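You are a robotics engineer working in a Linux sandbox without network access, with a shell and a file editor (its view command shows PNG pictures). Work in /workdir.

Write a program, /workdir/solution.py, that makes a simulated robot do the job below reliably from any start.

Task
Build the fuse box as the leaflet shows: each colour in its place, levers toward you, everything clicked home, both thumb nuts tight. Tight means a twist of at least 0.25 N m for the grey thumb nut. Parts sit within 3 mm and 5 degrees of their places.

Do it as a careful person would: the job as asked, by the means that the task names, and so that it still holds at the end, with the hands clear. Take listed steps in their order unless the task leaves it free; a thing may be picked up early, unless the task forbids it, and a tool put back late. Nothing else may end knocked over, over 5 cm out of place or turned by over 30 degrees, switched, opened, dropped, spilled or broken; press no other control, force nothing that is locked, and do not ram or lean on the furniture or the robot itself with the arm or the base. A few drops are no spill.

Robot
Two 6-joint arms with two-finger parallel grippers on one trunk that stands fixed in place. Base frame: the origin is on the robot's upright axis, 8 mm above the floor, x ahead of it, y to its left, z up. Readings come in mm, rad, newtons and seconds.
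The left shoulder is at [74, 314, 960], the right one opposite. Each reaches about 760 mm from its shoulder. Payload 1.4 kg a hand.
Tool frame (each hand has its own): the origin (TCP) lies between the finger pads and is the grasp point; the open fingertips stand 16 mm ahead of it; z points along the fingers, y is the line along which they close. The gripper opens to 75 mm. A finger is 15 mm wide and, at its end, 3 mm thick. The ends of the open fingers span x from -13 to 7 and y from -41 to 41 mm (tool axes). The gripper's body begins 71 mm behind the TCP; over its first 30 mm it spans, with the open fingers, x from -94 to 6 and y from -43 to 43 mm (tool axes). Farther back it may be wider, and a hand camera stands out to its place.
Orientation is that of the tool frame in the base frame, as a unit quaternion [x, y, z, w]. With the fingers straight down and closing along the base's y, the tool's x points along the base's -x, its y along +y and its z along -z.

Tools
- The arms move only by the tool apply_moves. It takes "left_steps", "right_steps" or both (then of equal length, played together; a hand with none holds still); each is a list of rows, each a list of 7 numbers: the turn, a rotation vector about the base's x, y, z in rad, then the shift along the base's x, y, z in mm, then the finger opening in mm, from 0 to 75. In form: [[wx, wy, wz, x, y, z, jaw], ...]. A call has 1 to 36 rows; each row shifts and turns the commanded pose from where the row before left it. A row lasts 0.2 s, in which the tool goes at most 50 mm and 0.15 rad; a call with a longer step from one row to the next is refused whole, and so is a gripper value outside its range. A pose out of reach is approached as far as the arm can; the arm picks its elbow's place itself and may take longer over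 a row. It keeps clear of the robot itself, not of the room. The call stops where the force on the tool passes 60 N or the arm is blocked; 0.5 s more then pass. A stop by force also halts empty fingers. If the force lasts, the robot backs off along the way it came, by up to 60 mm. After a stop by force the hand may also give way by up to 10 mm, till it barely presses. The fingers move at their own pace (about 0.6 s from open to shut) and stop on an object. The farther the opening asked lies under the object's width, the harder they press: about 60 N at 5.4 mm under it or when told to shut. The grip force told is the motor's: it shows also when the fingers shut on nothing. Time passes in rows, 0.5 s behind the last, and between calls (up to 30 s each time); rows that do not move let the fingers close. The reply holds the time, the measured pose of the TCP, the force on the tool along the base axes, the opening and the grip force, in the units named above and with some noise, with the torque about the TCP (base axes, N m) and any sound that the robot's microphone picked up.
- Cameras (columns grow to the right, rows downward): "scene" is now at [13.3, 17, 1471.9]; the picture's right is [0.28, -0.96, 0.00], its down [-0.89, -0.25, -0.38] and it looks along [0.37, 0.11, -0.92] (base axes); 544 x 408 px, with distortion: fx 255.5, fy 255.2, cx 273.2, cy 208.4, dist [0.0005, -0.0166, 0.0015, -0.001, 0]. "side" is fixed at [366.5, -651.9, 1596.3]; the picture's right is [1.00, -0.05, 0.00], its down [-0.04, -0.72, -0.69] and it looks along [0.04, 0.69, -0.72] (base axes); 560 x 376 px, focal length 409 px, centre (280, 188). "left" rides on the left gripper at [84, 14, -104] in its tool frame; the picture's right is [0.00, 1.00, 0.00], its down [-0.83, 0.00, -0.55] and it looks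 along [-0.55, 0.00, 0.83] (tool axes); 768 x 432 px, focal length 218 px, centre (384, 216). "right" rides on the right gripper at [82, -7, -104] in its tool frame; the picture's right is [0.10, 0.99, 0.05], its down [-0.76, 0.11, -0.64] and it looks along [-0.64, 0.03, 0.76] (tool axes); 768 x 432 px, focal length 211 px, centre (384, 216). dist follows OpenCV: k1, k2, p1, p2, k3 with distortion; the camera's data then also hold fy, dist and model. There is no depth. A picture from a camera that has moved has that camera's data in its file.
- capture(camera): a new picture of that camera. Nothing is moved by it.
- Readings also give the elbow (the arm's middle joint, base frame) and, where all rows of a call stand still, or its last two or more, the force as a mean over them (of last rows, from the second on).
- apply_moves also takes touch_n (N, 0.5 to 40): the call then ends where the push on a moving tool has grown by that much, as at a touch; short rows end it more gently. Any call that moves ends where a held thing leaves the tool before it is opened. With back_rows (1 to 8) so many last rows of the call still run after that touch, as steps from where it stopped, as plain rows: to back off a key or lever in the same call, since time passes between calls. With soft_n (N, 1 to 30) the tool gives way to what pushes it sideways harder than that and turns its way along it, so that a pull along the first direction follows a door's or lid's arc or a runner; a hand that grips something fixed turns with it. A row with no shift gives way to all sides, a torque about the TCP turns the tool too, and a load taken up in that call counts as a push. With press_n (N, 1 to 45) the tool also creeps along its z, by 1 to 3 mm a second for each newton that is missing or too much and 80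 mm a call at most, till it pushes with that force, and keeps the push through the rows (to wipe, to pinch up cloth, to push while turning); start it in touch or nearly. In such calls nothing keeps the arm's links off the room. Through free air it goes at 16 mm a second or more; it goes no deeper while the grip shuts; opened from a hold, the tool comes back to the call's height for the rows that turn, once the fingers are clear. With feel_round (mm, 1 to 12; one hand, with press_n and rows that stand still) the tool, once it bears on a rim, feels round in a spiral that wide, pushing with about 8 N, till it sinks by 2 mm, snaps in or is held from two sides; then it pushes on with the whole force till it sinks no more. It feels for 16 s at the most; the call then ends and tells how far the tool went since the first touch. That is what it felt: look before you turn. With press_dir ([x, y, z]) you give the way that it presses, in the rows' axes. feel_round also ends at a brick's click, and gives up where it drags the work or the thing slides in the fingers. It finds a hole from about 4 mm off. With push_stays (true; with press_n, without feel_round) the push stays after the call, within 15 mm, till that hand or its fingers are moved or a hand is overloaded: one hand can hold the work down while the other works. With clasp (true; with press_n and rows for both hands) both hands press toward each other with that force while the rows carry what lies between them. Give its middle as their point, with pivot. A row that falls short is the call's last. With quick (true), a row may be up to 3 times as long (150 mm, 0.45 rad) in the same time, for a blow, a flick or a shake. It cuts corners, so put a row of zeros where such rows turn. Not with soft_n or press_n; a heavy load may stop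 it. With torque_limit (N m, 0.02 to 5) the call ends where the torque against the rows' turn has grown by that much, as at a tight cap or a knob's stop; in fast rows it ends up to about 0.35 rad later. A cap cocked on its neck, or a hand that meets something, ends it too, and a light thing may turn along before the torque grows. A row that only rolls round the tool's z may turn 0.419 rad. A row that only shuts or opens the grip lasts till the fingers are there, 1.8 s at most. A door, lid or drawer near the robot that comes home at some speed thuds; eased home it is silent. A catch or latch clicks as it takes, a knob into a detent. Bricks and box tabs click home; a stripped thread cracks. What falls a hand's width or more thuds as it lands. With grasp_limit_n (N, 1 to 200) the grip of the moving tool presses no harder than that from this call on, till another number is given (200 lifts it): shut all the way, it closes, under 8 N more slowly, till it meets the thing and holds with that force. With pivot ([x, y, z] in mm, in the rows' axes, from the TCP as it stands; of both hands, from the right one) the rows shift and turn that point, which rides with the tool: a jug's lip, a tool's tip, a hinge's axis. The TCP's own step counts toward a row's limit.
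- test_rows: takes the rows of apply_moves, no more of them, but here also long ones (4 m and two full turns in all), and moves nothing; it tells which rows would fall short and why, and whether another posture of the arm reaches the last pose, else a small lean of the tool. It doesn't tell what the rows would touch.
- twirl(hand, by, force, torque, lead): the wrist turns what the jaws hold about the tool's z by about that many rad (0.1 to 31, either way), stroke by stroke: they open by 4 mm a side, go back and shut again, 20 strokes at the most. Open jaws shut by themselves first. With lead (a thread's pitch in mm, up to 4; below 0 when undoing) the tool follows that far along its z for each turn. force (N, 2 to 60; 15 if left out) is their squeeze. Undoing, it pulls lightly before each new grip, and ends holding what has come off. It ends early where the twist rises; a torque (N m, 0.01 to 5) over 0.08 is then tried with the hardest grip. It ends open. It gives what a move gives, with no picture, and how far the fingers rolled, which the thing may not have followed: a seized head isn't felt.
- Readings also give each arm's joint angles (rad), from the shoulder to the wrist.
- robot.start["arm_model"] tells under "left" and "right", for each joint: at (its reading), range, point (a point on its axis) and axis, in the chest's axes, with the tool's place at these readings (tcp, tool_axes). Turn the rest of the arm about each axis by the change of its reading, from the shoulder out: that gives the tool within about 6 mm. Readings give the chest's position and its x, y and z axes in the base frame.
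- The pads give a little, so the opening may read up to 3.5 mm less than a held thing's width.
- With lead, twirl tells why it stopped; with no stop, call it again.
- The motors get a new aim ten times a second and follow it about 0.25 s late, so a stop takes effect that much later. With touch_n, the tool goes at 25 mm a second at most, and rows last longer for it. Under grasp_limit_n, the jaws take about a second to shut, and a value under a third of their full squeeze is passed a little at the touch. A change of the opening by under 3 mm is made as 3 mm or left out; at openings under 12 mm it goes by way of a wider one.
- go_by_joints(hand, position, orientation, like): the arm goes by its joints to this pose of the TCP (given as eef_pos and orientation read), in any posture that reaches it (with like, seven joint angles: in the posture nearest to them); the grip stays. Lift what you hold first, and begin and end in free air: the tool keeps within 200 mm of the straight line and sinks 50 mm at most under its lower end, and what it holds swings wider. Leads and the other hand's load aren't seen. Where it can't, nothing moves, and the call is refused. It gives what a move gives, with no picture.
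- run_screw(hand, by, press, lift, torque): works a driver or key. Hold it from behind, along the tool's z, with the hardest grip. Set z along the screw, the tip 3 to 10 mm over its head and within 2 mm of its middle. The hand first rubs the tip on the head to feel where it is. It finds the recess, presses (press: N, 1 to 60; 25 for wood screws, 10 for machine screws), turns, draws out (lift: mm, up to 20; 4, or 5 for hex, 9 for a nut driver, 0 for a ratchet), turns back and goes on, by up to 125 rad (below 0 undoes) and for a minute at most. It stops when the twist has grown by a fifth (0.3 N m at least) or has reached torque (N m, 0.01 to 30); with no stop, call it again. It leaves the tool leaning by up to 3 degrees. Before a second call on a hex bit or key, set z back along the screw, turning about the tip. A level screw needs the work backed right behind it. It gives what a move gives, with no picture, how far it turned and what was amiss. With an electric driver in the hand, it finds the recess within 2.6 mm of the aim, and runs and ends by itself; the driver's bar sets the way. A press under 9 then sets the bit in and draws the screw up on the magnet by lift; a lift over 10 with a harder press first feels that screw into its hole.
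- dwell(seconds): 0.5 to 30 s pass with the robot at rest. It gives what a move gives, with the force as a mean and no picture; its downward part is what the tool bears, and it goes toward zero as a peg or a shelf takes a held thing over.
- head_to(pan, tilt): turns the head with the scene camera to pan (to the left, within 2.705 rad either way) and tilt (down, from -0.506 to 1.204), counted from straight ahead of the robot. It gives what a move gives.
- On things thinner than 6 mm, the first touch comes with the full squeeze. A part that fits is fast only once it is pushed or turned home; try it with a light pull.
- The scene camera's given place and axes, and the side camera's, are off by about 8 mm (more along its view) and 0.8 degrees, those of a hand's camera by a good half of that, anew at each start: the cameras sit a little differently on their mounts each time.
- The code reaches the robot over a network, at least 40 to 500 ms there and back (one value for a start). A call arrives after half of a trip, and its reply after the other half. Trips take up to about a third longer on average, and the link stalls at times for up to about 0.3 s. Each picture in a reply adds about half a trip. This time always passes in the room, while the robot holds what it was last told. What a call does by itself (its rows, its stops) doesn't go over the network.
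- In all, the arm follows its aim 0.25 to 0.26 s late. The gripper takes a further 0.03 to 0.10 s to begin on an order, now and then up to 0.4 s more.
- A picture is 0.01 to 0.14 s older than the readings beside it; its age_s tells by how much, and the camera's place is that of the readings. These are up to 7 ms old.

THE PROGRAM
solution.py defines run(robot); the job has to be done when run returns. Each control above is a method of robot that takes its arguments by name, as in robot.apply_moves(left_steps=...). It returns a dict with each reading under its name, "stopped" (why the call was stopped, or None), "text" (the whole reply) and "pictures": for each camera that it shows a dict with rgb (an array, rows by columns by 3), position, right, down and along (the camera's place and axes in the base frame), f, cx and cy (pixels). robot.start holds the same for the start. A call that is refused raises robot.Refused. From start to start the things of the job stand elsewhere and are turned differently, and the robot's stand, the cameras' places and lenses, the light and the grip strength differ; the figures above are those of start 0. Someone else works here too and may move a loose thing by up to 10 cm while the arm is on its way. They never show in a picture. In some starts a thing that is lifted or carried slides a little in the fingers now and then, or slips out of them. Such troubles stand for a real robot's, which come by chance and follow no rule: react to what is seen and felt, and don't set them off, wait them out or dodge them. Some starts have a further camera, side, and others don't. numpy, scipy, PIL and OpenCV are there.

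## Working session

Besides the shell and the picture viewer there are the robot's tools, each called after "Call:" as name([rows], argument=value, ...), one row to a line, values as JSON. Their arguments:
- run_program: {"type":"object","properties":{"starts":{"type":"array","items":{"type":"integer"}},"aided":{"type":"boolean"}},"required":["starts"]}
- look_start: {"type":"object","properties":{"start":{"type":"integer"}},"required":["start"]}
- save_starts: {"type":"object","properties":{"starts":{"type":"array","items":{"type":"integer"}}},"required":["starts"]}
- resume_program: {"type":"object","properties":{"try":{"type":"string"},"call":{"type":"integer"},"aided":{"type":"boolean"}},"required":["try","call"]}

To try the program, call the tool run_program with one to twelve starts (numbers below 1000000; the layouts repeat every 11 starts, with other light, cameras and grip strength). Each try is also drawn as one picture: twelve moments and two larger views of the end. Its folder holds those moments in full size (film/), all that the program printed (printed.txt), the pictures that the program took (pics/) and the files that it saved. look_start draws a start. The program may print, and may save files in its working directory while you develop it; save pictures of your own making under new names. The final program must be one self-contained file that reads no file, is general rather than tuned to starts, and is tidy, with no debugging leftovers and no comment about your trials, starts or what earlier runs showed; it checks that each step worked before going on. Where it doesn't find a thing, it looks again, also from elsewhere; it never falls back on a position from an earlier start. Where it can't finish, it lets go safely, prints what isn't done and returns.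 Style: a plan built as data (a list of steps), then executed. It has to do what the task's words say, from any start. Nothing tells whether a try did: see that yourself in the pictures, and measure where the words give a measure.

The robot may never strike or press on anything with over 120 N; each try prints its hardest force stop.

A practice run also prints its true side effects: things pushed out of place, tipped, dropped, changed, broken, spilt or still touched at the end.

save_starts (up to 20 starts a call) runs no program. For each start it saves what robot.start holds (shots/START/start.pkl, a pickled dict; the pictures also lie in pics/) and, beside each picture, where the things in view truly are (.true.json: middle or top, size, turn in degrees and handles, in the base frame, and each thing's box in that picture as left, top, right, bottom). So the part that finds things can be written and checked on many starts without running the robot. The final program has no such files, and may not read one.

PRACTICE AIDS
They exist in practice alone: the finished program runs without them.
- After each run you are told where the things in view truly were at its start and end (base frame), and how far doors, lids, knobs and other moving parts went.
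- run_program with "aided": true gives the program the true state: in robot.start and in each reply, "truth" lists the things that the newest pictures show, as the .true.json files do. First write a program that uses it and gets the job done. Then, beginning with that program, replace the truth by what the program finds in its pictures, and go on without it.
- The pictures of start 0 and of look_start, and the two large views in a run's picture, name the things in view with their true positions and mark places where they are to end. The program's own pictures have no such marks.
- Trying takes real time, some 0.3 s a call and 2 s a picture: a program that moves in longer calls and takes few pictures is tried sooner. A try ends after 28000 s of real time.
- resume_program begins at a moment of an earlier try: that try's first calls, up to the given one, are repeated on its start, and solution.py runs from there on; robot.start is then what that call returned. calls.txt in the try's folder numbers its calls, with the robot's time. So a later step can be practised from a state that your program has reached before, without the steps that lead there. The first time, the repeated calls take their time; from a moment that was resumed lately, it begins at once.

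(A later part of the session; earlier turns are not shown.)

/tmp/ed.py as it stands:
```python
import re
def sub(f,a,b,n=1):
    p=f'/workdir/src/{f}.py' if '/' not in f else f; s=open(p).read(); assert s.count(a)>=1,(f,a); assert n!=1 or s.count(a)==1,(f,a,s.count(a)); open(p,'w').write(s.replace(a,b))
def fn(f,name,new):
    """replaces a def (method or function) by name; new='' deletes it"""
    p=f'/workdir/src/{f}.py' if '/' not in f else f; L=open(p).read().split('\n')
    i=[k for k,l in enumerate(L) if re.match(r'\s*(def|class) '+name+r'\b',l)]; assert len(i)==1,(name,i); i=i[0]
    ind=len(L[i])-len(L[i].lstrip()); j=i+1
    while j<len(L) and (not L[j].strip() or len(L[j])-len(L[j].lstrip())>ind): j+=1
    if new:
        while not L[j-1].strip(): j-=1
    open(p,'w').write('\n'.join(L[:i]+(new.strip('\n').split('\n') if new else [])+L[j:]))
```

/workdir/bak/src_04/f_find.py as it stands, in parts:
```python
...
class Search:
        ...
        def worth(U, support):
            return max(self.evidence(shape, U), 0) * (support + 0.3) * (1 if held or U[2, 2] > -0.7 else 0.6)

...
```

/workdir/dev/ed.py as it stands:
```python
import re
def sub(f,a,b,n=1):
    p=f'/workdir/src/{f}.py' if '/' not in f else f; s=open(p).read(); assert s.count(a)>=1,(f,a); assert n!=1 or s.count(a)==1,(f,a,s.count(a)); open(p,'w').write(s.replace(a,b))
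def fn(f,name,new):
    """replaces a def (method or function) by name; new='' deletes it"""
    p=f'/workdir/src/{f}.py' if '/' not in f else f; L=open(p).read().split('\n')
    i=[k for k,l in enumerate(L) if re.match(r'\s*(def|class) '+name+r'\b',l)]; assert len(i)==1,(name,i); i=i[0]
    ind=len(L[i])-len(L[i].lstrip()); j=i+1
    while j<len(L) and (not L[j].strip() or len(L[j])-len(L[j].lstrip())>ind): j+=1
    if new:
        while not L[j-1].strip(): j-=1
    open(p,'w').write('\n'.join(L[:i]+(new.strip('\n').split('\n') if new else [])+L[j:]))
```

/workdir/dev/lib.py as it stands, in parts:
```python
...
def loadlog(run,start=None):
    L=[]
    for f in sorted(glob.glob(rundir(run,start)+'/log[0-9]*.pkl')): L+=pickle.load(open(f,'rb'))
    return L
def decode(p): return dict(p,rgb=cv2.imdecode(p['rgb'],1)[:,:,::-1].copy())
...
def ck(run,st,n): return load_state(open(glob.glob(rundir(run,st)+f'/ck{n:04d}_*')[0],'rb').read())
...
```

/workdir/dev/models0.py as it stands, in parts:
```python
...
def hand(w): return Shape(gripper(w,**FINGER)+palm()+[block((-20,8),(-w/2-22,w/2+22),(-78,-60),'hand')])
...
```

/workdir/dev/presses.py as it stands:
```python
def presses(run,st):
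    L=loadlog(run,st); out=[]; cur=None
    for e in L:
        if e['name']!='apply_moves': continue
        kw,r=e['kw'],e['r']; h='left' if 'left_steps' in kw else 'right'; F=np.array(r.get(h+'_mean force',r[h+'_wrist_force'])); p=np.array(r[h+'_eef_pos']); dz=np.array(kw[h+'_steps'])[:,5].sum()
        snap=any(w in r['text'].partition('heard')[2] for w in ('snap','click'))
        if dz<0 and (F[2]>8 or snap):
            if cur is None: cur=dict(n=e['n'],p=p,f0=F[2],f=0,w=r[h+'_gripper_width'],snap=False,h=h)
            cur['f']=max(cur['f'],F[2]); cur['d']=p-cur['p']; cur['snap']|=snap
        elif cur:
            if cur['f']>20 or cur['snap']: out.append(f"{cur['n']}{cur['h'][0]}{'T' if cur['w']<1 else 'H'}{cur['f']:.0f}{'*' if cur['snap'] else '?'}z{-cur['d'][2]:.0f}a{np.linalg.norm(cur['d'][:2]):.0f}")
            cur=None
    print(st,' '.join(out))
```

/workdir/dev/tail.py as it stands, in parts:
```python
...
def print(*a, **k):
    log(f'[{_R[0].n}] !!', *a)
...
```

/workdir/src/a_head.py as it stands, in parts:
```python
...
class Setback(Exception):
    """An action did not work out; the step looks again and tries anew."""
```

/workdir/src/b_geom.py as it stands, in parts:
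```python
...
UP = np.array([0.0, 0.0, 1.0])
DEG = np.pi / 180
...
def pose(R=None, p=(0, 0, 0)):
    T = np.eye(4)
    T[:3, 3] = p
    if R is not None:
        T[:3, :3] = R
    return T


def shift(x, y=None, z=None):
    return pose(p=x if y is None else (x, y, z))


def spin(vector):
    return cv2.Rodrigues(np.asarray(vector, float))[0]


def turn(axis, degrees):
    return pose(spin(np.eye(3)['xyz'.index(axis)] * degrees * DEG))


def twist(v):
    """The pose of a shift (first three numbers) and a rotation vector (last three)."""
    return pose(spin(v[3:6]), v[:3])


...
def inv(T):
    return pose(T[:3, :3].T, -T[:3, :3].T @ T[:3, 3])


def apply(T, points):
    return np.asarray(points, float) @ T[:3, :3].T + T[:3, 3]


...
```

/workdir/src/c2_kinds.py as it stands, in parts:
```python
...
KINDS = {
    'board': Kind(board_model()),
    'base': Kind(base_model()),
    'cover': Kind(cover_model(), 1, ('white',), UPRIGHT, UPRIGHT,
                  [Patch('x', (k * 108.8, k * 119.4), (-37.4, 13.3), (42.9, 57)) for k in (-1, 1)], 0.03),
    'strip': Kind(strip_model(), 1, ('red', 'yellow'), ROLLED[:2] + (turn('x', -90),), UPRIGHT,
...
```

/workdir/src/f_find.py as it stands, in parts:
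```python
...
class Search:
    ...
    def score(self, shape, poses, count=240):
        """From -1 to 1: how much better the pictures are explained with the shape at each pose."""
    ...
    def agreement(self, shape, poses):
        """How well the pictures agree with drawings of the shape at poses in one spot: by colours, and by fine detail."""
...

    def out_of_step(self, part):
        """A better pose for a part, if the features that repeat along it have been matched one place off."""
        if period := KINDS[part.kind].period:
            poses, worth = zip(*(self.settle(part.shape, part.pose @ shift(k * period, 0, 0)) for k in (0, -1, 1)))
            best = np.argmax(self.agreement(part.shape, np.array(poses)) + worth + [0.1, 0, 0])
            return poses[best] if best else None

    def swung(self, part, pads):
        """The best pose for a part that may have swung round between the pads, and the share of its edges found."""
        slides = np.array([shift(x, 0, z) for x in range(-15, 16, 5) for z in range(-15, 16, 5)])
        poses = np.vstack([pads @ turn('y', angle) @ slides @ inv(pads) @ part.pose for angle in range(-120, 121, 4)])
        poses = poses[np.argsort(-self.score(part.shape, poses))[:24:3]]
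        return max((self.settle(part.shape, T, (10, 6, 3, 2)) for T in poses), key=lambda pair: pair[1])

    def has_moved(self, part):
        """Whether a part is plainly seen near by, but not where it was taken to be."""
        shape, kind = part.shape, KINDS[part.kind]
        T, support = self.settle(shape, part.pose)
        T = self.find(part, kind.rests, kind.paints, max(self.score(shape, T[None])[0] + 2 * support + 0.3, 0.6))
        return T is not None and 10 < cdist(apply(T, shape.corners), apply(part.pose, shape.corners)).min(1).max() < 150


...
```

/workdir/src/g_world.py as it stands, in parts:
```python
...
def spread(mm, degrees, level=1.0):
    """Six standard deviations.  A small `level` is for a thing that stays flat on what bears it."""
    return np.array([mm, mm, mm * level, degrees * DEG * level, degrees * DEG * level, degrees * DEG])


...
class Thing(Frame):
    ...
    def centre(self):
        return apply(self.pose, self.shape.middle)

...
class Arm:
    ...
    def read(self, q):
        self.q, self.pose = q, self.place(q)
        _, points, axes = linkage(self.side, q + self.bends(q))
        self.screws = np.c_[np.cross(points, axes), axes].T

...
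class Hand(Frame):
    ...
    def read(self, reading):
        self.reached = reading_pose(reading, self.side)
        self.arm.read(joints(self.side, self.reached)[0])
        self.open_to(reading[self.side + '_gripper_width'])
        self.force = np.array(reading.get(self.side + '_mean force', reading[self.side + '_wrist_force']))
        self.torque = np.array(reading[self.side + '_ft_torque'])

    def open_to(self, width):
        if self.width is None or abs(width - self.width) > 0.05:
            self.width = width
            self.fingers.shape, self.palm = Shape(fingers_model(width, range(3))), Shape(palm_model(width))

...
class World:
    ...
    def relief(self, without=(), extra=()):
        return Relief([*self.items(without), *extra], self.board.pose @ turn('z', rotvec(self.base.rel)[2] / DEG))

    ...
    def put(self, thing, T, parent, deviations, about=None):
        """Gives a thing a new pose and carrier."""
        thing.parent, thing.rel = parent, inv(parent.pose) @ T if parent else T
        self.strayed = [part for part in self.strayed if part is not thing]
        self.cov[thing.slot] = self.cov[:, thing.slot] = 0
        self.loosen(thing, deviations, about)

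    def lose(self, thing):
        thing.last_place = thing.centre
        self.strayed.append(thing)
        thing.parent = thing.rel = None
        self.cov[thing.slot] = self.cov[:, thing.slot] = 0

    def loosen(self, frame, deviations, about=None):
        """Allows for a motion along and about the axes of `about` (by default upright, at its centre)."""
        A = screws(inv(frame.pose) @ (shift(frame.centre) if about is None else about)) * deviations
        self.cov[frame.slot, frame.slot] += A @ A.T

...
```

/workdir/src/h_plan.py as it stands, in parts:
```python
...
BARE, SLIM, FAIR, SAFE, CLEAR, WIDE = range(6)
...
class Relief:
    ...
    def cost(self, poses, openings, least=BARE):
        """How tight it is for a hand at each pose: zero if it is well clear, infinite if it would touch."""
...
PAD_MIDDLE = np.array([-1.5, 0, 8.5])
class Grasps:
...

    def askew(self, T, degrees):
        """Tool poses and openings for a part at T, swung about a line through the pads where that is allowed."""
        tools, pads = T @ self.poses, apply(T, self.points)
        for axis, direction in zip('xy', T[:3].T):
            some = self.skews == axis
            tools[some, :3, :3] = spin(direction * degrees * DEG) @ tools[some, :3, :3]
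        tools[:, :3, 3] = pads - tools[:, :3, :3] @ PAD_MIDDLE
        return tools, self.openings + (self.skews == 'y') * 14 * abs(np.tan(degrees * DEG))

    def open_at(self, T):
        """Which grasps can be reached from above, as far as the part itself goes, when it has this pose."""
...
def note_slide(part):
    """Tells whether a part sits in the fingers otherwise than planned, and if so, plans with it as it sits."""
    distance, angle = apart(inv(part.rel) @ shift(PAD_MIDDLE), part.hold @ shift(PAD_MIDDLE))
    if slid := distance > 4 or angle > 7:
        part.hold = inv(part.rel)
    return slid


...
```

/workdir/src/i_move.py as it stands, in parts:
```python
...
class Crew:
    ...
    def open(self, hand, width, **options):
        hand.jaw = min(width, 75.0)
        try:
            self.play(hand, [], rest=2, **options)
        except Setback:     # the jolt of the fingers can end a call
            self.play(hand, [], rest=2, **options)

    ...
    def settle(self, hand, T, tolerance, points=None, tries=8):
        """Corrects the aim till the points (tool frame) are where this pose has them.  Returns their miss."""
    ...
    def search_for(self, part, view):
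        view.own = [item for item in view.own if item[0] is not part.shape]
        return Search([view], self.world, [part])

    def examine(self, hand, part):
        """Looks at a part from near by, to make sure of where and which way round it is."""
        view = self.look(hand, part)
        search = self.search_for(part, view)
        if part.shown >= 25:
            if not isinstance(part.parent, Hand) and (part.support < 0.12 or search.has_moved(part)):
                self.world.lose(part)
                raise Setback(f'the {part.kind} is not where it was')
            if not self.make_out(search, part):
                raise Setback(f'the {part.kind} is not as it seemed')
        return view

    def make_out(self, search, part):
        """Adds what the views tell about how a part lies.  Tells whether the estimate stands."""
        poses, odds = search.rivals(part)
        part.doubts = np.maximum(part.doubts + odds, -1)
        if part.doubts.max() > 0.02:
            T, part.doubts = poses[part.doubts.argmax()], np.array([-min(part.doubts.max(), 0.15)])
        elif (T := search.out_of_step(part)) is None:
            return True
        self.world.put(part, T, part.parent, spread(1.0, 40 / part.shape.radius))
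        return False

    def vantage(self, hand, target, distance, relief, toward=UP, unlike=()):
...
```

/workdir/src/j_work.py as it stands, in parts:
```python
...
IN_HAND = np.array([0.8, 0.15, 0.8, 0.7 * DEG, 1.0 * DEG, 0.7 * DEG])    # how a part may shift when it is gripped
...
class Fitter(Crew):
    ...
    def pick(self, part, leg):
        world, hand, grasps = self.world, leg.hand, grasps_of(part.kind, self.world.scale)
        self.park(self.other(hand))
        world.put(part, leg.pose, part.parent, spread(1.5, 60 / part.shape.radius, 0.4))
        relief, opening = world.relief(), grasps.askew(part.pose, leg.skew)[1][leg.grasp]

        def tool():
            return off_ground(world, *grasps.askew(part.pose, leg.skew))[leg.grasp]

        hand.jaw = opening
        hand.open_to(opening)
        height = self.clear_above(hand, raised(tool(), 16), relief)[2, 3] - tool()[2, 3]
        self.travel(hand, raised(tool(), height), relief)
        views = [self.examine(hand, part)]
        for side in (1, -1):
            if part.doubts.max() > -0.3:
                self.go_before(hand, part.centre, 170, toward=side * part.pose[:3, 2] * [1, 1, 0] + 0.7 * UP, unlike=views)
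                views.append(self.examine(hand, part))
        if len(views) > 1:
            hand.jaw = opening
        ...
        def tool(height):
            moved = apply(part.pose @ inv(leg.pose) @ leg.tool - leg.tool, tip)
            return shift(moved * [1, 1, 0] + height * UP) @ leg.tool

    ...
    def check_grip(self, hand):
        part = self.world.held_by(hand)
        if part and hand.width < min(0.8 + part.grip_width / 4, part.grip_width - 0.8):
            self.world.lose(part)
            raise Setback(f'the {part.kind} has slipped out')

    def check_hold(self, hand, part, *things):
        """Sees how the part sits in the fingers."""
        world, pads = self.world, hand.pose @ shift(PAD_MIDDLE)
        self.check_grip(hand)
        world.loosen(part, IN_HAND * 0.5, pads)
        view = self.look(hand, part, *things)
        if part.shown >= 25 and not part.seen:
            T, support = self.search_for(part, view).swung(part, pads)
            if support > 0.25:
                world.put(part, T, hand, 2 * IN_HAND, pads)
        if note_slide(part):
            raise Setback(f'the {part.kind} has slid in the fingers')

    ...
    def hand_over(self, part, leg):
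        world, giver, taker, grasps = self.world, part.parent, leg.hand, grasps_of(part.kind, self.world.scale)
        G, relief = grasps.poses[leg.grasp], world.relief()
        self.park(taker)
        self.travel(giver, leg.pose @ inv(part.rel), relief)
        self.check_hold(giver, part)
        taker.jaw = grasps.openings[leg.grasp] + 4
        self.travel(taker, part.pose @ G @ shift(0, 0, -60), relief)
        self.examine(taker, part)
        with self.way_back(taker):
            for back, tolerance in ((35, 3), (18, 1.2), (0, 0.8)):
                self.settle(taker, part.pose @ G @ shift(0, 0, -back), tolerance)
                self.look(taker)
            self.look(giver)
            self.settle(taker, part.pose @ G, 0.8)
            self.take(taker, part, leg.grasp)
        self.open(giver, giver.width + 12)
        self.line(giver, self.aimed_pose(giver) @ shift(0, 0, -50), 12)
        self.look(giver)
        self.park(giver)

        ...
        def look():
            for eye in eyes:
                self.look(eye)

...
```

View /workdir/v/a.png

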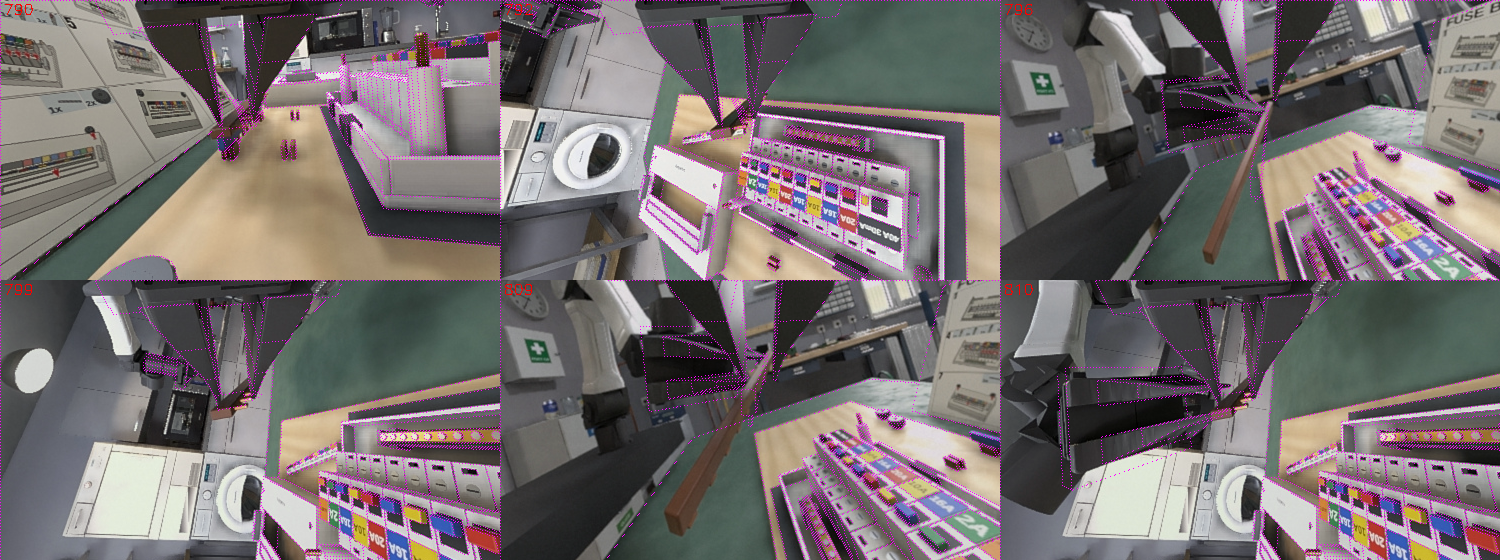

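```bash
cd /workdir && python3 - <<'E'
exec(open('dev/ed.py').read())
fn('h_plan','askew','''
    def askew(self, T, degrees):
        """Tool poses and openings for a part at T, swung where that is allowed: round the pads, or over the fingertips."""
        tools, pivots = T @ self.poses, apply(T, self.points)
        for axis, direction, depth in zip('xy', T[:3].T, (7, 0)):
            some, R = self.skews == axis, spin(direction * degrees * DEG)
            tools[some] = pose(R) @ tools[some]
            tools[some, :3, 3] += (pivots[some] - depth * UP) @ (np.eye(3) - R).T
        return tools, self.openings + (10 * (self.skews == 'x') + 14 * (self.skews == 'y')) * abs(np.tan(degrees * DEG))
''')
fn('f_find','swung','''
    def swung(self, part, pads):
        """The best pose for a part that may have swung round or canted between the pads, and the share of its edges found."""
        slides = np.array([shift(x, 0, z) for x in range(-15, 16, 5) for z in range(-15, 16, 5)])
        cants = np.array([twist(cant) for cant in self.chance.normal(size=(4000, 6)) * np.r_[4, 1, 4, np.full(3, 12 * DEG)]])
        found = []
        for moves in (np.vstack([turn('y', angle) @ slides for angle in range(-120, 121, 4)]), cants):
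            poses = pads @ moves @ inv(pads) @ part.pose
            found += [self.settle(part.shape, T, (10, 6, 3, 2)) for T in poses[np.argsort(-self.score(part.shape, poses))[:24:3]]]
        return max(found, key=lambda pair: pair[1] + 0.5 * self.score(part.shape, pair[0][None])[0])
''')
sub('f_find',"            return poses[best] if best else None","            return poses[best] if best and worth[best] > 0.16 else None")
fn('i_move','examine','''
    def examine(self, hand, part):
        """Looks at a part from near by, to make sure of where and which way round it is."""
        view = self.look(hand, part)
        search = self.search_for(part, view)
        if part.shown >= 25:
            if isinstance(part.parent, Hand):
                self.find_in_hand(part, view)
            elif part.support < 0.12 or search.has_moved(part):
                self.world.lose(part)
                raise Setback(f'the {part.kind} is not where it was')
            if not self.make_out(search, part):
                raise Setback(f'the {part.kind} is not as it seemed')
        return view

    def find_in_hand(self, part, view):
        """Searches a view for a held part, if that is not seen where it was taken to be."""
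        pads = part.parent.pose @ shift(PAD_MIDDLE)
        if part.shown >= 25 and not part.seen:
            T, support = self.search_for(part, view).swung(part, pads)
            if support > 0.25:
                self.world.put(part, T, part.parent, spread(1.6, 2), pads)
''')
fn('j_work','check_hold','''
    def check_hold(self, hand, part, *things):
        """Sees how the part sits in the fingers."""
        self.check_grip(hand)
        self.world.loosen(part, IN_HAND * 0.5, hand.pose @ shift(PAD_MIDDLE))
        self.find_in_hand(part, self.look(hand, part, *things))
        if note_slide(part):
            raise Setback(f'the {part.kind} has slid in the fingers')
''')
E
grep -A22 "^def restore" dev/lib.py | cut -c1-200; ls runs/032_start98 | grep ck0[789]
```

```text
def restore(F,e):
    """sets a checkpointed crew to the estimates of a capture entry; gives hand and view"""
    W=F.world; h=W.hands[e['kw']['camera']]
    v=View(decode(e['r']['pictures'][h.side])); v.develop(h.gain,h.palette); v.pose=e['cam']
    for s,(T,w) in e['hands'].items():
        H=W.hands[s]; H.open_to(w); H.rel=inv(H.arm.pose)@T
    for t,(k,T,n,u,_) in zip(W.known(),e['things']):
        assert t.kind==k; t.rel=inv(t.parent.pose)@T if t.parent else T; t.shown,t.support=n,u
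    v.own=W.moving_items()
    return h,v
def relook(run,st,a,b,F=None,out=None):
    """replays the captures after checkpoint a"""
    F=F or ck(run,st,a); W=F.world
    class R:
        def capture(s,camera): return dict(pictures={camera:decode(s.e['r']['pictures'][camera])})
    F.robot=R()
    for e in loadlog(run,st):
        if not a<e['n']<=b: continue
        if e['name']!='capture':
            for h in F.hands: h.read(e['r'])
        else:
            F.robot.e=e; h=W.hands[e['kw']['camera']]; t=time.time(); F.look(h)
            print(e['n'],h.side[0],'board %d %.2f->%.2f base %.2f->%.2f'%(W.board.shown,e['things'][0][3],W.board.support,e['things'][1][3],W.base.support),'short %.1f'%h.arm.errors[12],h.rel[:3,3].ro
ck0735_pick.bin
ck0754_drag.bin
ck0764_drag.bin
ck0774_pick.bin
ck0790_hand_over.bin
ck0792_hand_over.bin
ck0796_hand_over.bin
ck0815_hand_over.bin
ck0820_hand_over.bin
ck0838_hand_over.bin
ck0855_hand_over.bin
ck0875_hand_over.bin
ck0933_pick.bin
ck0943_hand_over.bin
ck0947_hand_over.bin
ck0950_hand_over.bin
ck0954_hand_over.bin
ck0973_fit.bin
```

```bash
cd /workdir && cat >> dev/lib.py <<'E'
def rehold(run,st,a,b,kind,name,L=None):
    """replays captures from checkpoint a on as examinations of a held part"""
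    F=ck(run,st,a); W=F.world; p=[p for p in W.parts if p.kind==kind and isinstance(p.parent,Hand)][0]
    class R:
        def capture(s,camera): return dict(pictures={camera:decode(s.e['r']['pictures'][camera])})
    F.robot=R()
    for e in L or loadlog(run,st):
        if not a<=e['n']<=b: continue
        if e['name']!='capture':
            for h in F.hands: h.read(e['r'])
        else:
            F.robot.e=e; h=W.hands[e['kw']['camera']]; t=time.time(); m=''
            try: F.examine(h,p)
            except Setback as s: m=str(s)
            T=p.pose; print(e['n'],h.side[0],p.centre.round(),'y%.0f t%.0f'%(np.degrees(np.arctan(T[1,0]/T[0,0])),np.degrees(np.arccos(T[2,2]))),p.shown,'%.2f'%p.support,[(t['centre'],t['yaw'],t['tilt']) for t in e['r'].get('truth',[]) if name in t['name']],m,'%.1fs'%(time.time()-t))
E
./q "
L=loadlog(32,98); rehold(32,98,790,796,'brown busbar','brown',L); print(); rehold(32,98,796,803,'brown busbar','brown',L); print(); rehold(32,98,943,960,'brown busbar','brown',L)"
```

```text
790 l [670.  87. 788.] y-65 t90 129 0.05 [([664.0, 83.0, 789.0], 98.0, 96)]  1.2s
792 l [417.   8. 927.] y73 t61 127 0.10 [([420.0, 11.0, 925.0], 66.0, 64)]  1.0s
794 l [399. -26. 920.] y69 t29 97 0.30 [([411.0, -5.0, 923.0], 64.0, 32)] the brown busbar is not as it seemed 0.5s
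796 r [407.  -9. 923.] y62 t29 150 0.13 [([412.0, -6.0, 923.0], 64.0, 32)] the brown busbar is not as it seemed 1.5s

796 r [419.  18. 939.] y81 t21 72 0.10 [([412.0, -6.0, 923.0], 64.0, 32)]  0.9s
799 l [418. -16. 937.] y81 t21 41 0.25 [([414.0, -23.0, 924.0], 66.0, 30)] the brown busbar is not as it seemed 0.4s
801 r [418. -16. 937.] y80 t21 80 0.08 [([414.0, -23.0, 924.0], 66.0, 30)]  1.0s
803 r [418. -16. 937.] y80 t21 81 0.07 [([414.0, -23.0, 924.0], 66.0, 30)]  1.0s

943 l [371.  14. 795.] y60 t86 291 0.14 [([362.0, -18.0, 794.0], 60.0, 84)]  1.3s
945 l [417.  -3. 940.] y34 t59 293 0.27 [([396.0, -24.0, 936.0], 34.0, 58)]  0.7s
947 r [402. -13. 936.] y31 t60 104 0.10 [([396.0, -24.0, 936.0], 34.0, 58)] the brown busbar is not as it seemed 1.1s
950 l [430.  -1. 937.] y23 t29 304 0.34 [([423.0, -9.0, 942.0], 24.0, 28)]  0.6s
952 l [419.  -2. 939.] y33 t62 305 0.23 [([413.0, -13.0, 937.0], 34.0, 61)]  0.7s
954 r [405. -12. 935.] y35 t62 88 0.21 [([413.0, -13.0, 937.0], 34.0, 61)] the brown busbar is not as it seemed 0.5s
957 l [422.  -2. 938.] y24 t32 316 0.31 [([431.0, -3.0, 940.0], 24.0, 31)]  0.6s
959 r [423.  -2. 938.] y24 t32 87 0.56 [([431.0, -3.0, 940.0], 24.0, 31)]  0.6s
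```

```bash
cd /workdir && python3 - <<'E'
exec(open('dev/ed.py').read())
fn('f_find','swung','''
    def swung(self, part, pads):
        """A plainly better pose for a part that may have swung round or canted between the pads, if there is one."""
        slides = np.array([shift(x, 0, z) for x in range(-15, 16, 5) for z in range(-15, 16, 5)])
        cants = np.array([twist(cant) for cant in self.chance.normal(size=(5000, 6)) * np.r_[7, 1, 7, np.full(3, 12 * DEG)]])
        found = [self.settle(part.shape, part.pose, (2,))]
        for moves in (np.vstack([turn('y', angle) @ slides for angle in range(-120, 121, 4)]), cants):
            poses = pads @ moves @ inv(pads) @ part.pose
            found += [self.settle(part.shape, T, (10, 6, 3, 2)) for T in poses[np.argsort(-self.score(part.shape, poses))[:24:3]]]
        poses, supports = map(np.array, zip(*found))
        merits = self.score(part.shape, poses) + 2 * supports
        print('   ', merits.round(2), supports[merits.argmax()])
        return poses[merits.argmax()] if merits.max() > max(merits[0] + 0.15, 0.5) else None
''')
fn('i_move','find_in_hand','''
    def find_in_hand(self, part, view):
        """Searches a view for a held part, if that is not seen where it was taken to be."""
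        pads = part.parent.pose @ shift(PAD_MIDDLE)
        if part.shown >= 25 and not part.seen and (T := self.search_for(part, view).swung(part, pads)) is not None:
            self.world.put(part, T, part.parent, spread(1.6, 2), pads)
''')
E
./q "
L=loadlog(32,98); rehold(32,98,790,796,'brown busbar','brown',L); print(); rehold(32,98,796,803,'brown busbar','brown',L); print(); rehold(32,98,943,960,'brown busbar','brown',L)
show(L,[941,943,945,947,954,959] if 941 in caps(L,900,950) else [caps(L,900,942)[-1],943,945,947,954,959],win=(134,20,634,330),s=1,mode='side',cols=4)"
```

```text
    [-0.06  0.13  0.33  0.32  0.13  0.09  0.17  0.07  0.18  0.24  0.2   0.14  0.46  0.52  0.31  0.46  0.43] 0.20413446986461478
790 l [657.  76. 788.] y-83 t97 129 0.05 [([664.0, 83.0, 789.0], 98.0, 96)]  1.4s
792 l [411.   8. 921.] y64 t65 89 0.39 [([420.0, 11.0, 925.0], 66.0, 64)]  0.6s
794 l [401. -10. 921.] y63 t32 85 0.35 [([411.0, -5.0, 923.0], 64.0, 32)]  0.5s
    [ 0.29  0.21  0.22  0.21  0.11  0.11  0.11 -0.49  0.2   0.24  0.49  0.08  0.22  0.3   0.19  0.01 -0.46] 0.21699940228925327
796 r [401. -10. 921.] y63 t32 157 0.14 [([412.0, -6.0, 923.0], 64.0, 32)]  1.5s

    [-0.17 -0.14 -0.16 -0.25 -0.26 -0.19 -0.18 -0.17 -0.31 -0.39 -0.09 -0.33 -0.06 -0.34 -0.18 -0.02 -0.36] 0.13264195096853876
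796 r [419.  18. 939.] y81 t21 72 0.10 [([412.0, -6.0, 923.0], 64.0, 32)]  0.9s
799 l [418. -16. 937.] y81 t21 41 0.25 [([414.0, -23.0, 924.0], 66.0, 30)] the brown busbar is not as it seemed 0.4s
    [-0.33 -0.36 -0.21 -0.17 -0.13 -0.11 -0.1  -0.25 -0.37  0.02 -0.4  -0.38 -0.05 -0.03 -0.08 -0.17 -0.07] 0.16791541594542386
801 r [418. -16. 937.] y80 t21 80 0.08 [([414.0, -23.0, 924.0], 66.0, 30)]  1.1s
    [-0.33 -0.08 -0.2  -0.33 -0.2  -0.23 -0.26 -0.2  -0.25 -0.    0.42  0.17  0.25  0.09  0.11  0.04 -0.34] 0.19438355092814066
803 r [418. -16. 937.] y80 t21 81 0.07 [([414.0, -23.0, 924.0], 66.0, 30)]  1.1s

    [0.54 0.68 0.49 0.58 0.67 0.6  0.38 0.66 0.51 0.43 0.73 0.41 0.47 0.48 0.75 0.64 0.53] 0.2705108649236885
943 l [371.  15. 797.] y60 t95 291 0.14 [([362.0, -18.0, 794.0], 60.0, 84)]  1.3s
945 l [417.  -2. 941.] y30 t69 360 0.31 [([396.0, -24.0, 936.0], 34.0, 58)]  0.6s
    [-0.34  0.12  0.31  0.11  0.31  0.09  0.    0.36 -0.04 -0.14  0.07 -0.27  0.28 -0.09  0.26  0.29  0.32] 0.24957856869422548
947 r [416.  -2. 941.] y30 t69 73 0.11 [([396.0, -24.0, 936.0], 34.0, 58)]  1.2s
950 l [446.   7. 935.] y17 t37 358 0.38 [([423.0, -9.0, 942.0], 24.0, 28)]  0.6s
952 l [434.   8. 942.] y31 t71 352 0.29 [([413.0, -13.0, 937.0], 34.0, 61)]  0.7s
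954 r [414.  -5. 933.] y31 t70 92 0.27 [([413.0, -13.0, 937.0], 34.0, 61)] the brown busbar is not as it seemed 0.5s
957 l [434.   3. 935.] y22 t39 345 0.22 [([431.0, -3.0, 940.0], 24.0, 31)]  0.6s
959 r [434.   4. 935.] y23 t39 88 0.47 [([431.0, -3.0, 940.0], 24.0, 31)]  0.7s
```

View /workdir/v/a.png

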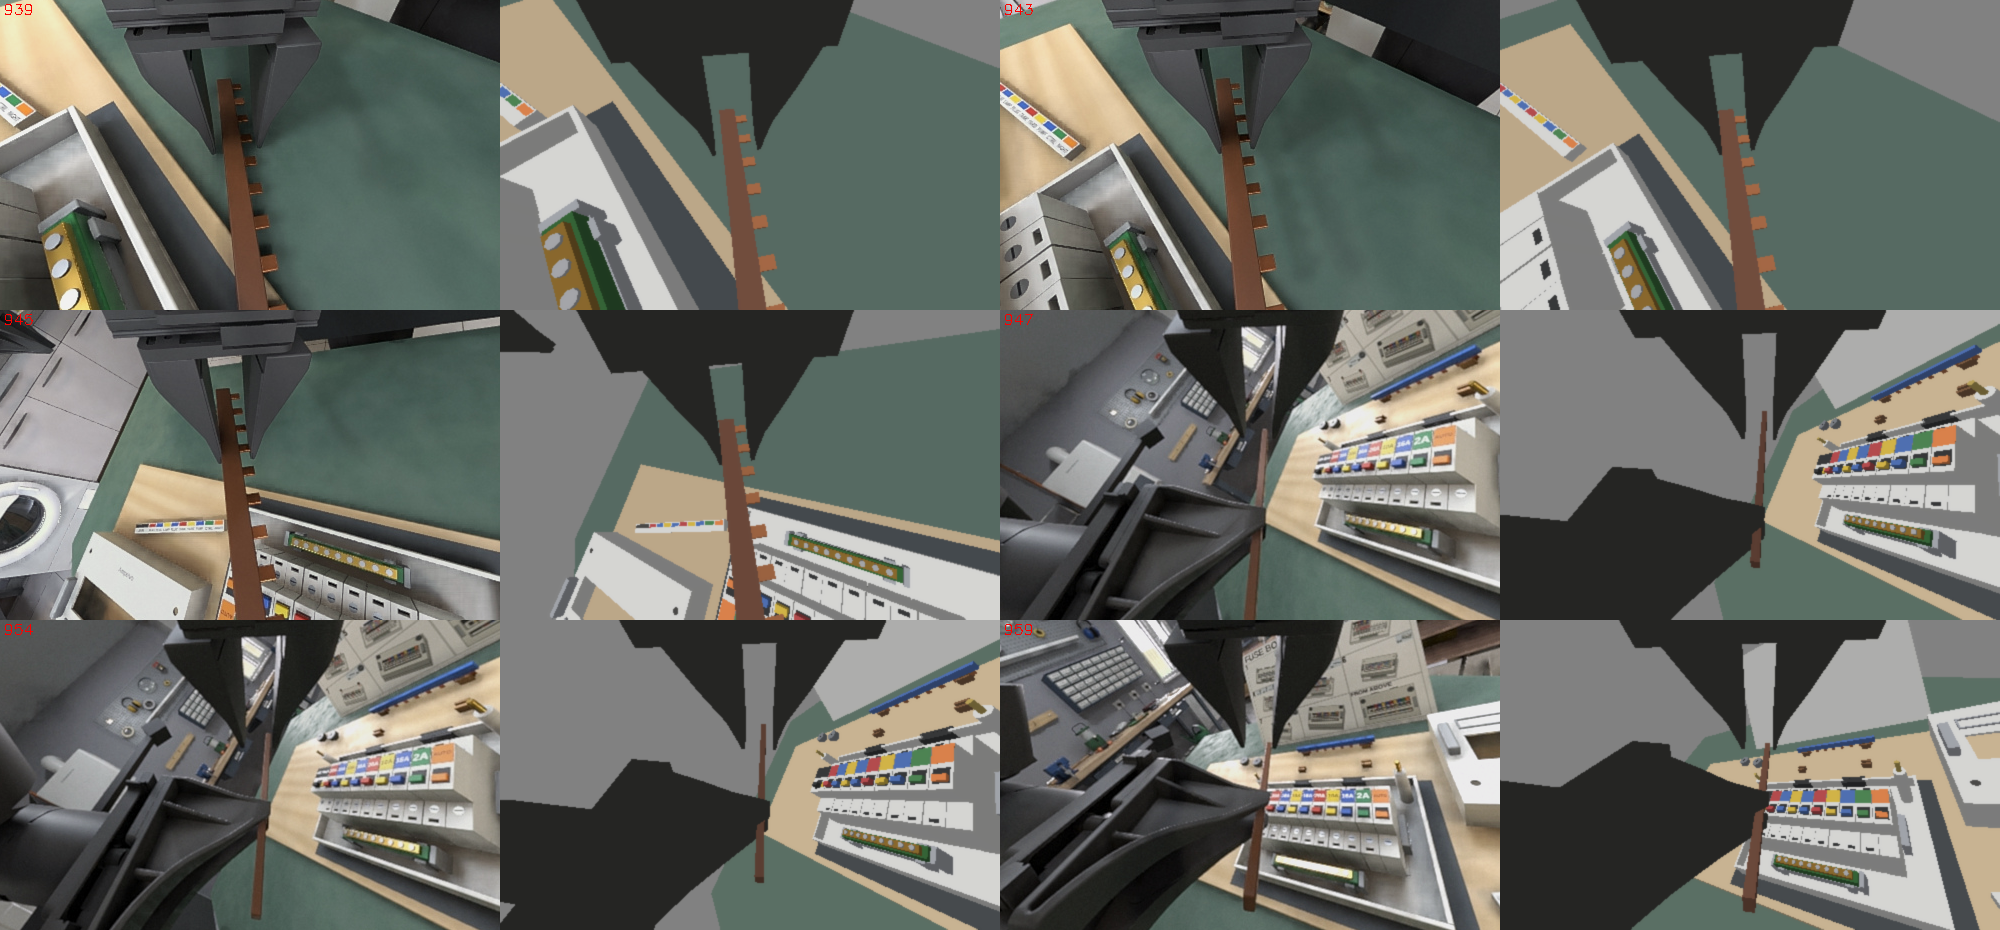

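```bash
cd /workdir && python3 - <<'E'
exec(open('dev/ed.py').read())
sub('f_find',"""        print('   ', merits.round(2), supports[merits.argmax()])
""","")
sub('f_find',"max(merits[0] + 0.15, 0.5)","max(merits[0] + 0.25, 0.4)")
fn('f_find','out_of_step','''
    def out_of_step(self, part):
        """A better pose for a part, if the features that repeat along it have been matched some places off."""
        if period := KINDS[part.kind].period:
            poses, worth = zip(*(self.settle(part.shape, part.pose @ shift(k * period, 0, 0)) for k in (0, -1, 1, -2, 2)))
            best = np.argmax(self.agreement(part.shape, np.array(poses)) + worth - [0, 0.1, 0.1, 0.13, 0.13])
            return poses[best] if best and worth[best] > 0.16 else None
''')
fn('i_move','examine','''
    def examine(self, hand, part):
        """Looks at a part from near by, to make sure of where and which way round it is."""
        view, held = self.look(hand, part), isinstance(part.parent, Hand)
        search = self.search_for(part, view)
        if part.shown >= 25:
            if not held and (part.support < 0.12 or search.has_moved(part)):
                self.world.lose(part)
                raise Setback(f'the {part.kind} is not where it was')
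            if not self.make_out(search, part):
                raise Setback(f'the {part.kind} is not as it seemed')
        if held:
            self.find_in_hand(part, view)
        return view
''')
E
./q "
L=loadlog(32,98); rehold(32,98,790,796,'brown busbar','brown',L); print(); rehold(32,98,796,809,'brown busbar','brown',L); print(); rehold(32,98,943,960,'brown busbar','brown',L)
F=ck(32,98,933); p=[p for p in F.world.parts if p.kind=='brown busbar'][0]
for n in caps(L,933,940):
    h,v=restore(F,cap(L,n)); S=F.search_for(p,v); poses,w=zip(*(S.settle(p.shape,p.pose@shift(k*PITCH,0,0)) for k in (0,-1,1,-2,2))); print(n,np.round(w,2),S.agreement(p.shape,np.array(poses)).round(2))
"
```

```text
790 l [657.  76. 788.] y-83 t97 129 0.05 [([664.0, 83.0, 789.0], 98.0, 96)]  1.2s
792 l [411.   8. 921.] y64 t65 89 0.39 [([420.0, 11.0, 925.0], 66.0, 64)]  0.5s
794 l [401. -10. 921.] y63 t32 85 0.35 [([411.0, -5.0, 923.0], 64.0, 32)]  0.5s
796 r [401. -10. 921.] y63 t32 157 0.14 [([412.0, -6.0, 923.0], 64.0, 32)]  1.6s

796 r [419.  18. 939.] y81 t21 72 0.10 [([412.0, -6.0, 923.0], 64.0, 32)]  0.9s
799 l [418. -16. 937.] y81 t21 41 0.25 [([414.0, -23.0, 924.0], 66.0, 30)] the brown busbar is not as it seemed 0.5s
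801 r [418. -16. 937.] y80 t21 80 0.08 [([414.0, -23.0, 924.0], 66.0, 30)]  1.1s
803 r [407. -34. 926.] y72 t45 81 0.07 [([414.0, -23.0, 924.0], 66.0, 30)]  1.1s
806 r [407. -32. 925.] y71 t45 98 0.27 [([414.0, -23.0, 924.0], 66.0, 30)]  0.6s
809 r [405. -23. 924.] y66 t29 134 0.16 [([414.0, -23.0, 925.0], 66.0, 30)]  1.6s

943 l [371.  14. 795.] y60 t86 291 0.14 [([362.0, -18.0, 794.0], 60.0, 84)]  1.4s
945 l [417.  -3. 940.] y34 t59 293 0.27 [([396.0, -24.0, 936.0], 34.0, 58)]  0.8s
947 r [388. -21. 934.] y31 t60 104 0.10 [([396.0, -24.0, 936.0], 34.0, 58)] the brown busbar is not as it seemed 0.6s
950 l [414.  -8. 940.] y24 t29 310 0.32 [([423.0, -9.0, 942.0], 24.0, 28)]  0.7s
952 l [405. -12. 936.] y33 t62 310 0.23 [([413.0, -13.0, 937.0], 34.0, 61)]  0.8s
954 r [405. -12. 935.] y33 t63 98 0.31 [([413.0, -13.0, 937.0], 34.0, 61)]  0.6s
957 l [422.  -1. 938.] y24 t32 310 0.31 [([431.0, -3.0, 940.0], 24.0, 31)]  0.7s
959 r [423.  -2. 938.] y24 t33 87 0.51 [([431.0, -3.0, 940.0], 24.0, 31)]  0.8s
935 [0.18 0.17 0.18 0.16 0.21] [1.32 1.25 1.38 1.18 1.43]
937 [0.15 0.15 0.16 0.16 0.19] [1.29 1.25 1.36 1.2  1.42]
939 [0.14 0.14 0.14 0.15 0.15] [1.21 1.2  1.25 1.19 1.28]
```

```bash
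cd /workdir && python3 - <<'E'
exec(open('dev/ed.py').read())
sub('j_work',"""        hand.jaw = opening
        hand.open_to(opening)
        height =""","""        opening += max(extra * np.isfinite(relief.cost(tool()[None], opening + extra, FAIR)[0]) for extra in (2.5, 5))
        hand.jaw = opening = min(opening, 75.0)
        hand.open_to(opening)
        height =""")
sub('j_work',"""            for back, tolerance in ((35, 3), (18, 1.2), (0, 0.8)):
""","""            self.settle(taker, part.pose @ G @ shift(0, 0, -40), 3)
            self.find_in_hand(part, self.look(taker))
            for back, tolerance in ((30, 3), (18, 1.2), (0, 0.8)):
""")
E
./q "
L=loadlog(32,100); calls(L,48,57,'grommet'); calls(L,72,77,'grommet'); calls(L,163,167,'grommet')
show(L,[cap(L,n)['n'] for n in (45,52,72,75,162,165)],win=(284,110,484,280),s=2,mode='over',cols=3)" | cut -c1-170
```

```text
48 l 2 [1.1, -0.1, 0.9]  -> [427.8, -107.8, 774.4] F [-5, 6, 2] w 20.2 
49 l 3 [0.1, -0.0, -14.0]  -> [427.9, -108.4, 762.8] F [-2, 1, 2] w 20.2 
50 cap l [426, -109, 748] y109 t90 [742, 754] [538, -176, 751] y-116 t0 [742, 759] base 0.00
51 l 2 [0.9, 1.4, -0.7]  -> [428.2, -107.7, 762.0] F [0, 0, 2] w 20.2 
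52 l 2 [0.4, 0.5, -0.1]  -> [429.5, -107.7, 760.8] F [-3, 2, 2] w 20.2 
53 l 2 [-0.4, 0.5, 0.6]  -> [428.8, -108.0, 760.7] F [2, -4, -1] w 20.2 
54 l 2 [0.0, 0.0, 0.0] {'grasp_limit_n': 200} -> [429.2, -107.2, 760.8] F [1, -1, 0] w 16.4 
55 l 2 [0.0, 0.0, 0.0]  -> [429.5, -107.1, 760.7] F [1, -1, 0] w 25.4 
56 l 4 [0.5, -0.8, 22.4]  -> [430.5, -107.9, 782.3] F [1, -2, -2] w 25.4 
57 l 31 [-195.9, 631.6, 186.9]  -> [235.3, 525.6, 970.4] F [2, 3, 1] w 25.4 
72 cap l [428, -107, 748] y108 t90 [742, 754] [538, -176, 751] y-116 t0 [742, 759] base 0.45
73 l 2 [0.4, -0.2, 1.1]  -> [416.5, -114.4, 776.2] F [2, -5, -2] w 44.5 
74 l 3 [-0.0, -0.1, -14.0]  -> [416.5, -115.0, 769.1] F [-1, -2, 8] w 44.3 
75 cap l [428, -107, 748] y108 t90 [742, 754] [538, -176, 751] y-116 t0 [742, 759] base 0.44
76 l 4 [0.0, 0.6, 20.8]  -> [417.6, -114.1, 784.4] F [1, -4, -2] w 44.5 
77 l 36 [-152.8, 632.3, 185.0]  -> [263.8, 521.2, 967.6] F [4, 2, 0] w 44.5 
163 l 2 [0.2, -0.8, 0.4]  -> [422.2, -111.8, 776.9] F [3, -9, -4] w 44.5 
164 l 3 [-0.0, -0.0, -14.0]  -> [421.7, -112.3, 768.2] F [-3, 6, 8] w 44.5 
165 cap l [428, -107, 748] y108 t90 [742, 754] [527, 289, 759] y-80 t0 [750, 767] base 0.47
166 l 4 [-0.5, 0.1, 21.1]  -> [422.3, -111.6, 783.9] F [0, -1, -1] w 44.5 
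167 l 5 [-0.2, -0.3, -2.2]  -> [421.8, -112.9, 784.0] F [-2, 7, 2] w 44.5 
```

View /workdir/v/a.png

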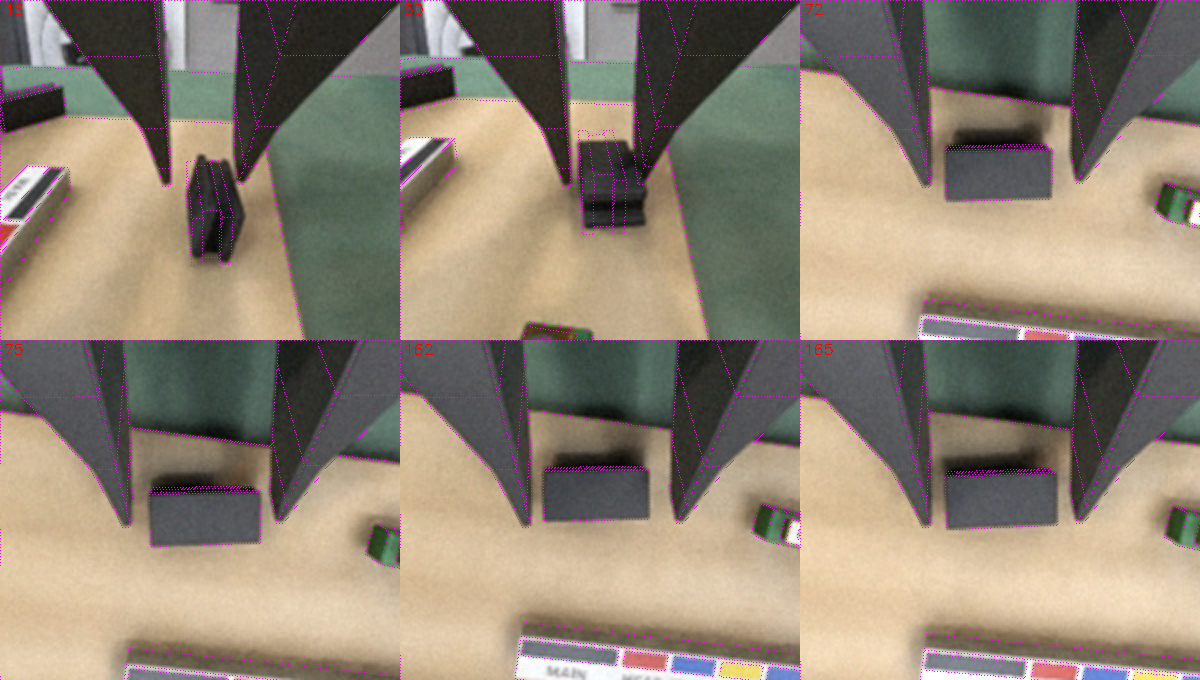

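```bash
cd /workdir && sed -n 30,42p src/h_plan.py; grep -n -A14 "^def fingers_model" src/c_models.py; grep -n -B2 -A8 "def motor_poses" src/*.py | cut -c1-170; ./q "
L=loadlog(32,100)
for c,n in ((65,75),(158,165)):
    F=ck(32,100,c); h,v=restore(F,cap(L,n)); W=F.world; R=W.relief(); T=h.pose; print(T.round(2))
    for P,rate,m in hand_points():
        Q=(P+np.outer([0,1,0],rate*h.width*np.ones(P.shape[1]))).T; o=R.over(T[None],Q,BARE)[0]; print(o.min().round(1),Q[o.argmin()].round(),apply(inv(W.base.pose)@T,Q[o.argmin()]).round())
    for s in SIDES: print(s,R.over(motor_poses(s,T[None]),WRIST_MOTOR,BARE).min())
    q=h.reach(T)[0]; print(q.round(2),apply(inv(W.base.pose),linkage('left',q)[1]).round())
show(L,[72,75],win=None,s=1,mode='over')
"
```

```text
    groups = [(skin(fingers_model(0, [0]), 3), 0.5, (BARE, SLIM, FAIR)),
              (skin(fingers_model(0, [1]), 5), 0.5, (BARE, SLIM, FAIR)),
              (skin(fingers_model(0, [2, 3]), 10), 0.5, (FAIR, CLEAR, CLEAR)),
              (skin(body, 16), 0, (SAFE, CLEAR, WIDE))]
    return [(points.T, np.sign(points[:, 1]) * np.float32(rate), margins) for points, rate, margins in groups]


WRIST_MOTOR = skin([drum(0, 0, 41, (0, 82), 'hand', 8)], 20)


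def motor_poses(side, poses):
    """For tool poses: those of the wrist's motor, which stands out away from the arm's root."""
    axes, poses = linkage(side, joints(side, poses)[0])[2], poses @ shift(WRIST)
121:def fingers_model(opening, levels):
122-    """The fingers between some of their cross sections, which are counted from the tip."""
123-    sections = [(14.8, (-5.9, 5.8), 0.1, 2.4), (1.8, (-17.5, 7.6), 0.15, 3.4), (-16, (-32.4, 7.6), 1, 7.2),
124-                (-40, (-51.5, 8.4), 1.9, 16.5), (-64, (-76, 8.4), 3, 25)]
125-    rings = {k: [oblong(x, (k * (opening / 2 + inner), k * (opening / 2 + outer)), z)
126-                 for z, x, inner, outer in sections] for k in (-1, 1)}
127-    return [(ring[i + 1], ring[i], 'hand') for ring in rings.values() for i in levels]
128-
129-
130-def palm_model(opening):
131-    return fingers_model(opening, [3]) + [block((-94, 8), 45, (-92, -62), 'hand'),
132-                                          drum(-44, 0, 29, (-195, -92), 'hand')]
src/h_plan.py-38-
src/h_plan.py-39-
src/h_plan.py:40:def motor_poses(side, poses):
src/h_plan.py-41-    """For tool poses: those of the wrist's motor, which stands out away from the arm's root."""
src/h_plan.py-42-    axes, poses = linkage(side, joints(side, poses)[0])[2], poses @ shift(WRIST)
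src/h_plan.py-43-    poses[:, :3, :3] = np.stack([axes[:, 3], np.cross(axes[:, 3], axes[:, 4]), -axes[:, 4]], -1)
src/h_plan.py-44-    return poses
src/h_plan.py-45-
src/h_plan.py-46-
src/h_plan.py-47-class Relief:
src/h_plan.py-48-    """The heights of some items over a grid of 1 mm, grown by each of the margins."""
[[   0.67    0.29    0.68  410.32]
 [   0.2    -0.96    0.21 -124.47]
 [   0.71   -0.01   -0.7   764.63]
 [   0.      0.      0.      1.  ]]
8.9 [-6. 25. 15.] [355. -88.   6.]
9.7 [-18.  26.   2.] [ 358. -106.    7.]
19.8 [-32.  29. -16.] [ 365. -128.    9.]
14.2 [-94.  43. -71.] [ 390. -208.    3.]
left 74.75158105045429
right 86.68103179502828
[ 0.9   0.23  1.6   1.32  1.54 -0.02] [[-141. -381.  215.]
 [-155. -367.  215.]
 [-197. -322.  472.]
 [-368. -137.  465.]
 [-367. -138.  391.]
 [-367. -138.  391.]]
[[   0.68    0.28    0.68  415.77]
 [   0.19   -0.96    0.21 -120.78]
 [   0.71   -0.01   -0.7   765.04]
 [   0.      0.      0.      1.  ]]
8.3 [-6. 25. 15.] [353. -83.   5.]
9.2 [-18.  26.   2.] [ 356. -100.    6.]
19.2 [-32.  29. -16.] [ 363. -123.    8.]
13.9 [-94.  43. -71.] [ 387. -203.    2.]
left 74.64650008146468
right 86.33167752238445
[-0.13  0.9   1.25  1.01  1.54  1.73] [[-141. -381.  214.]
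 [-135. -362.  214.]
 [ -77. -164.  379.]
 [  -9.   64.  296.]
 [ -10.   63.  222.]
 [ -10.   63.  222.]]
```

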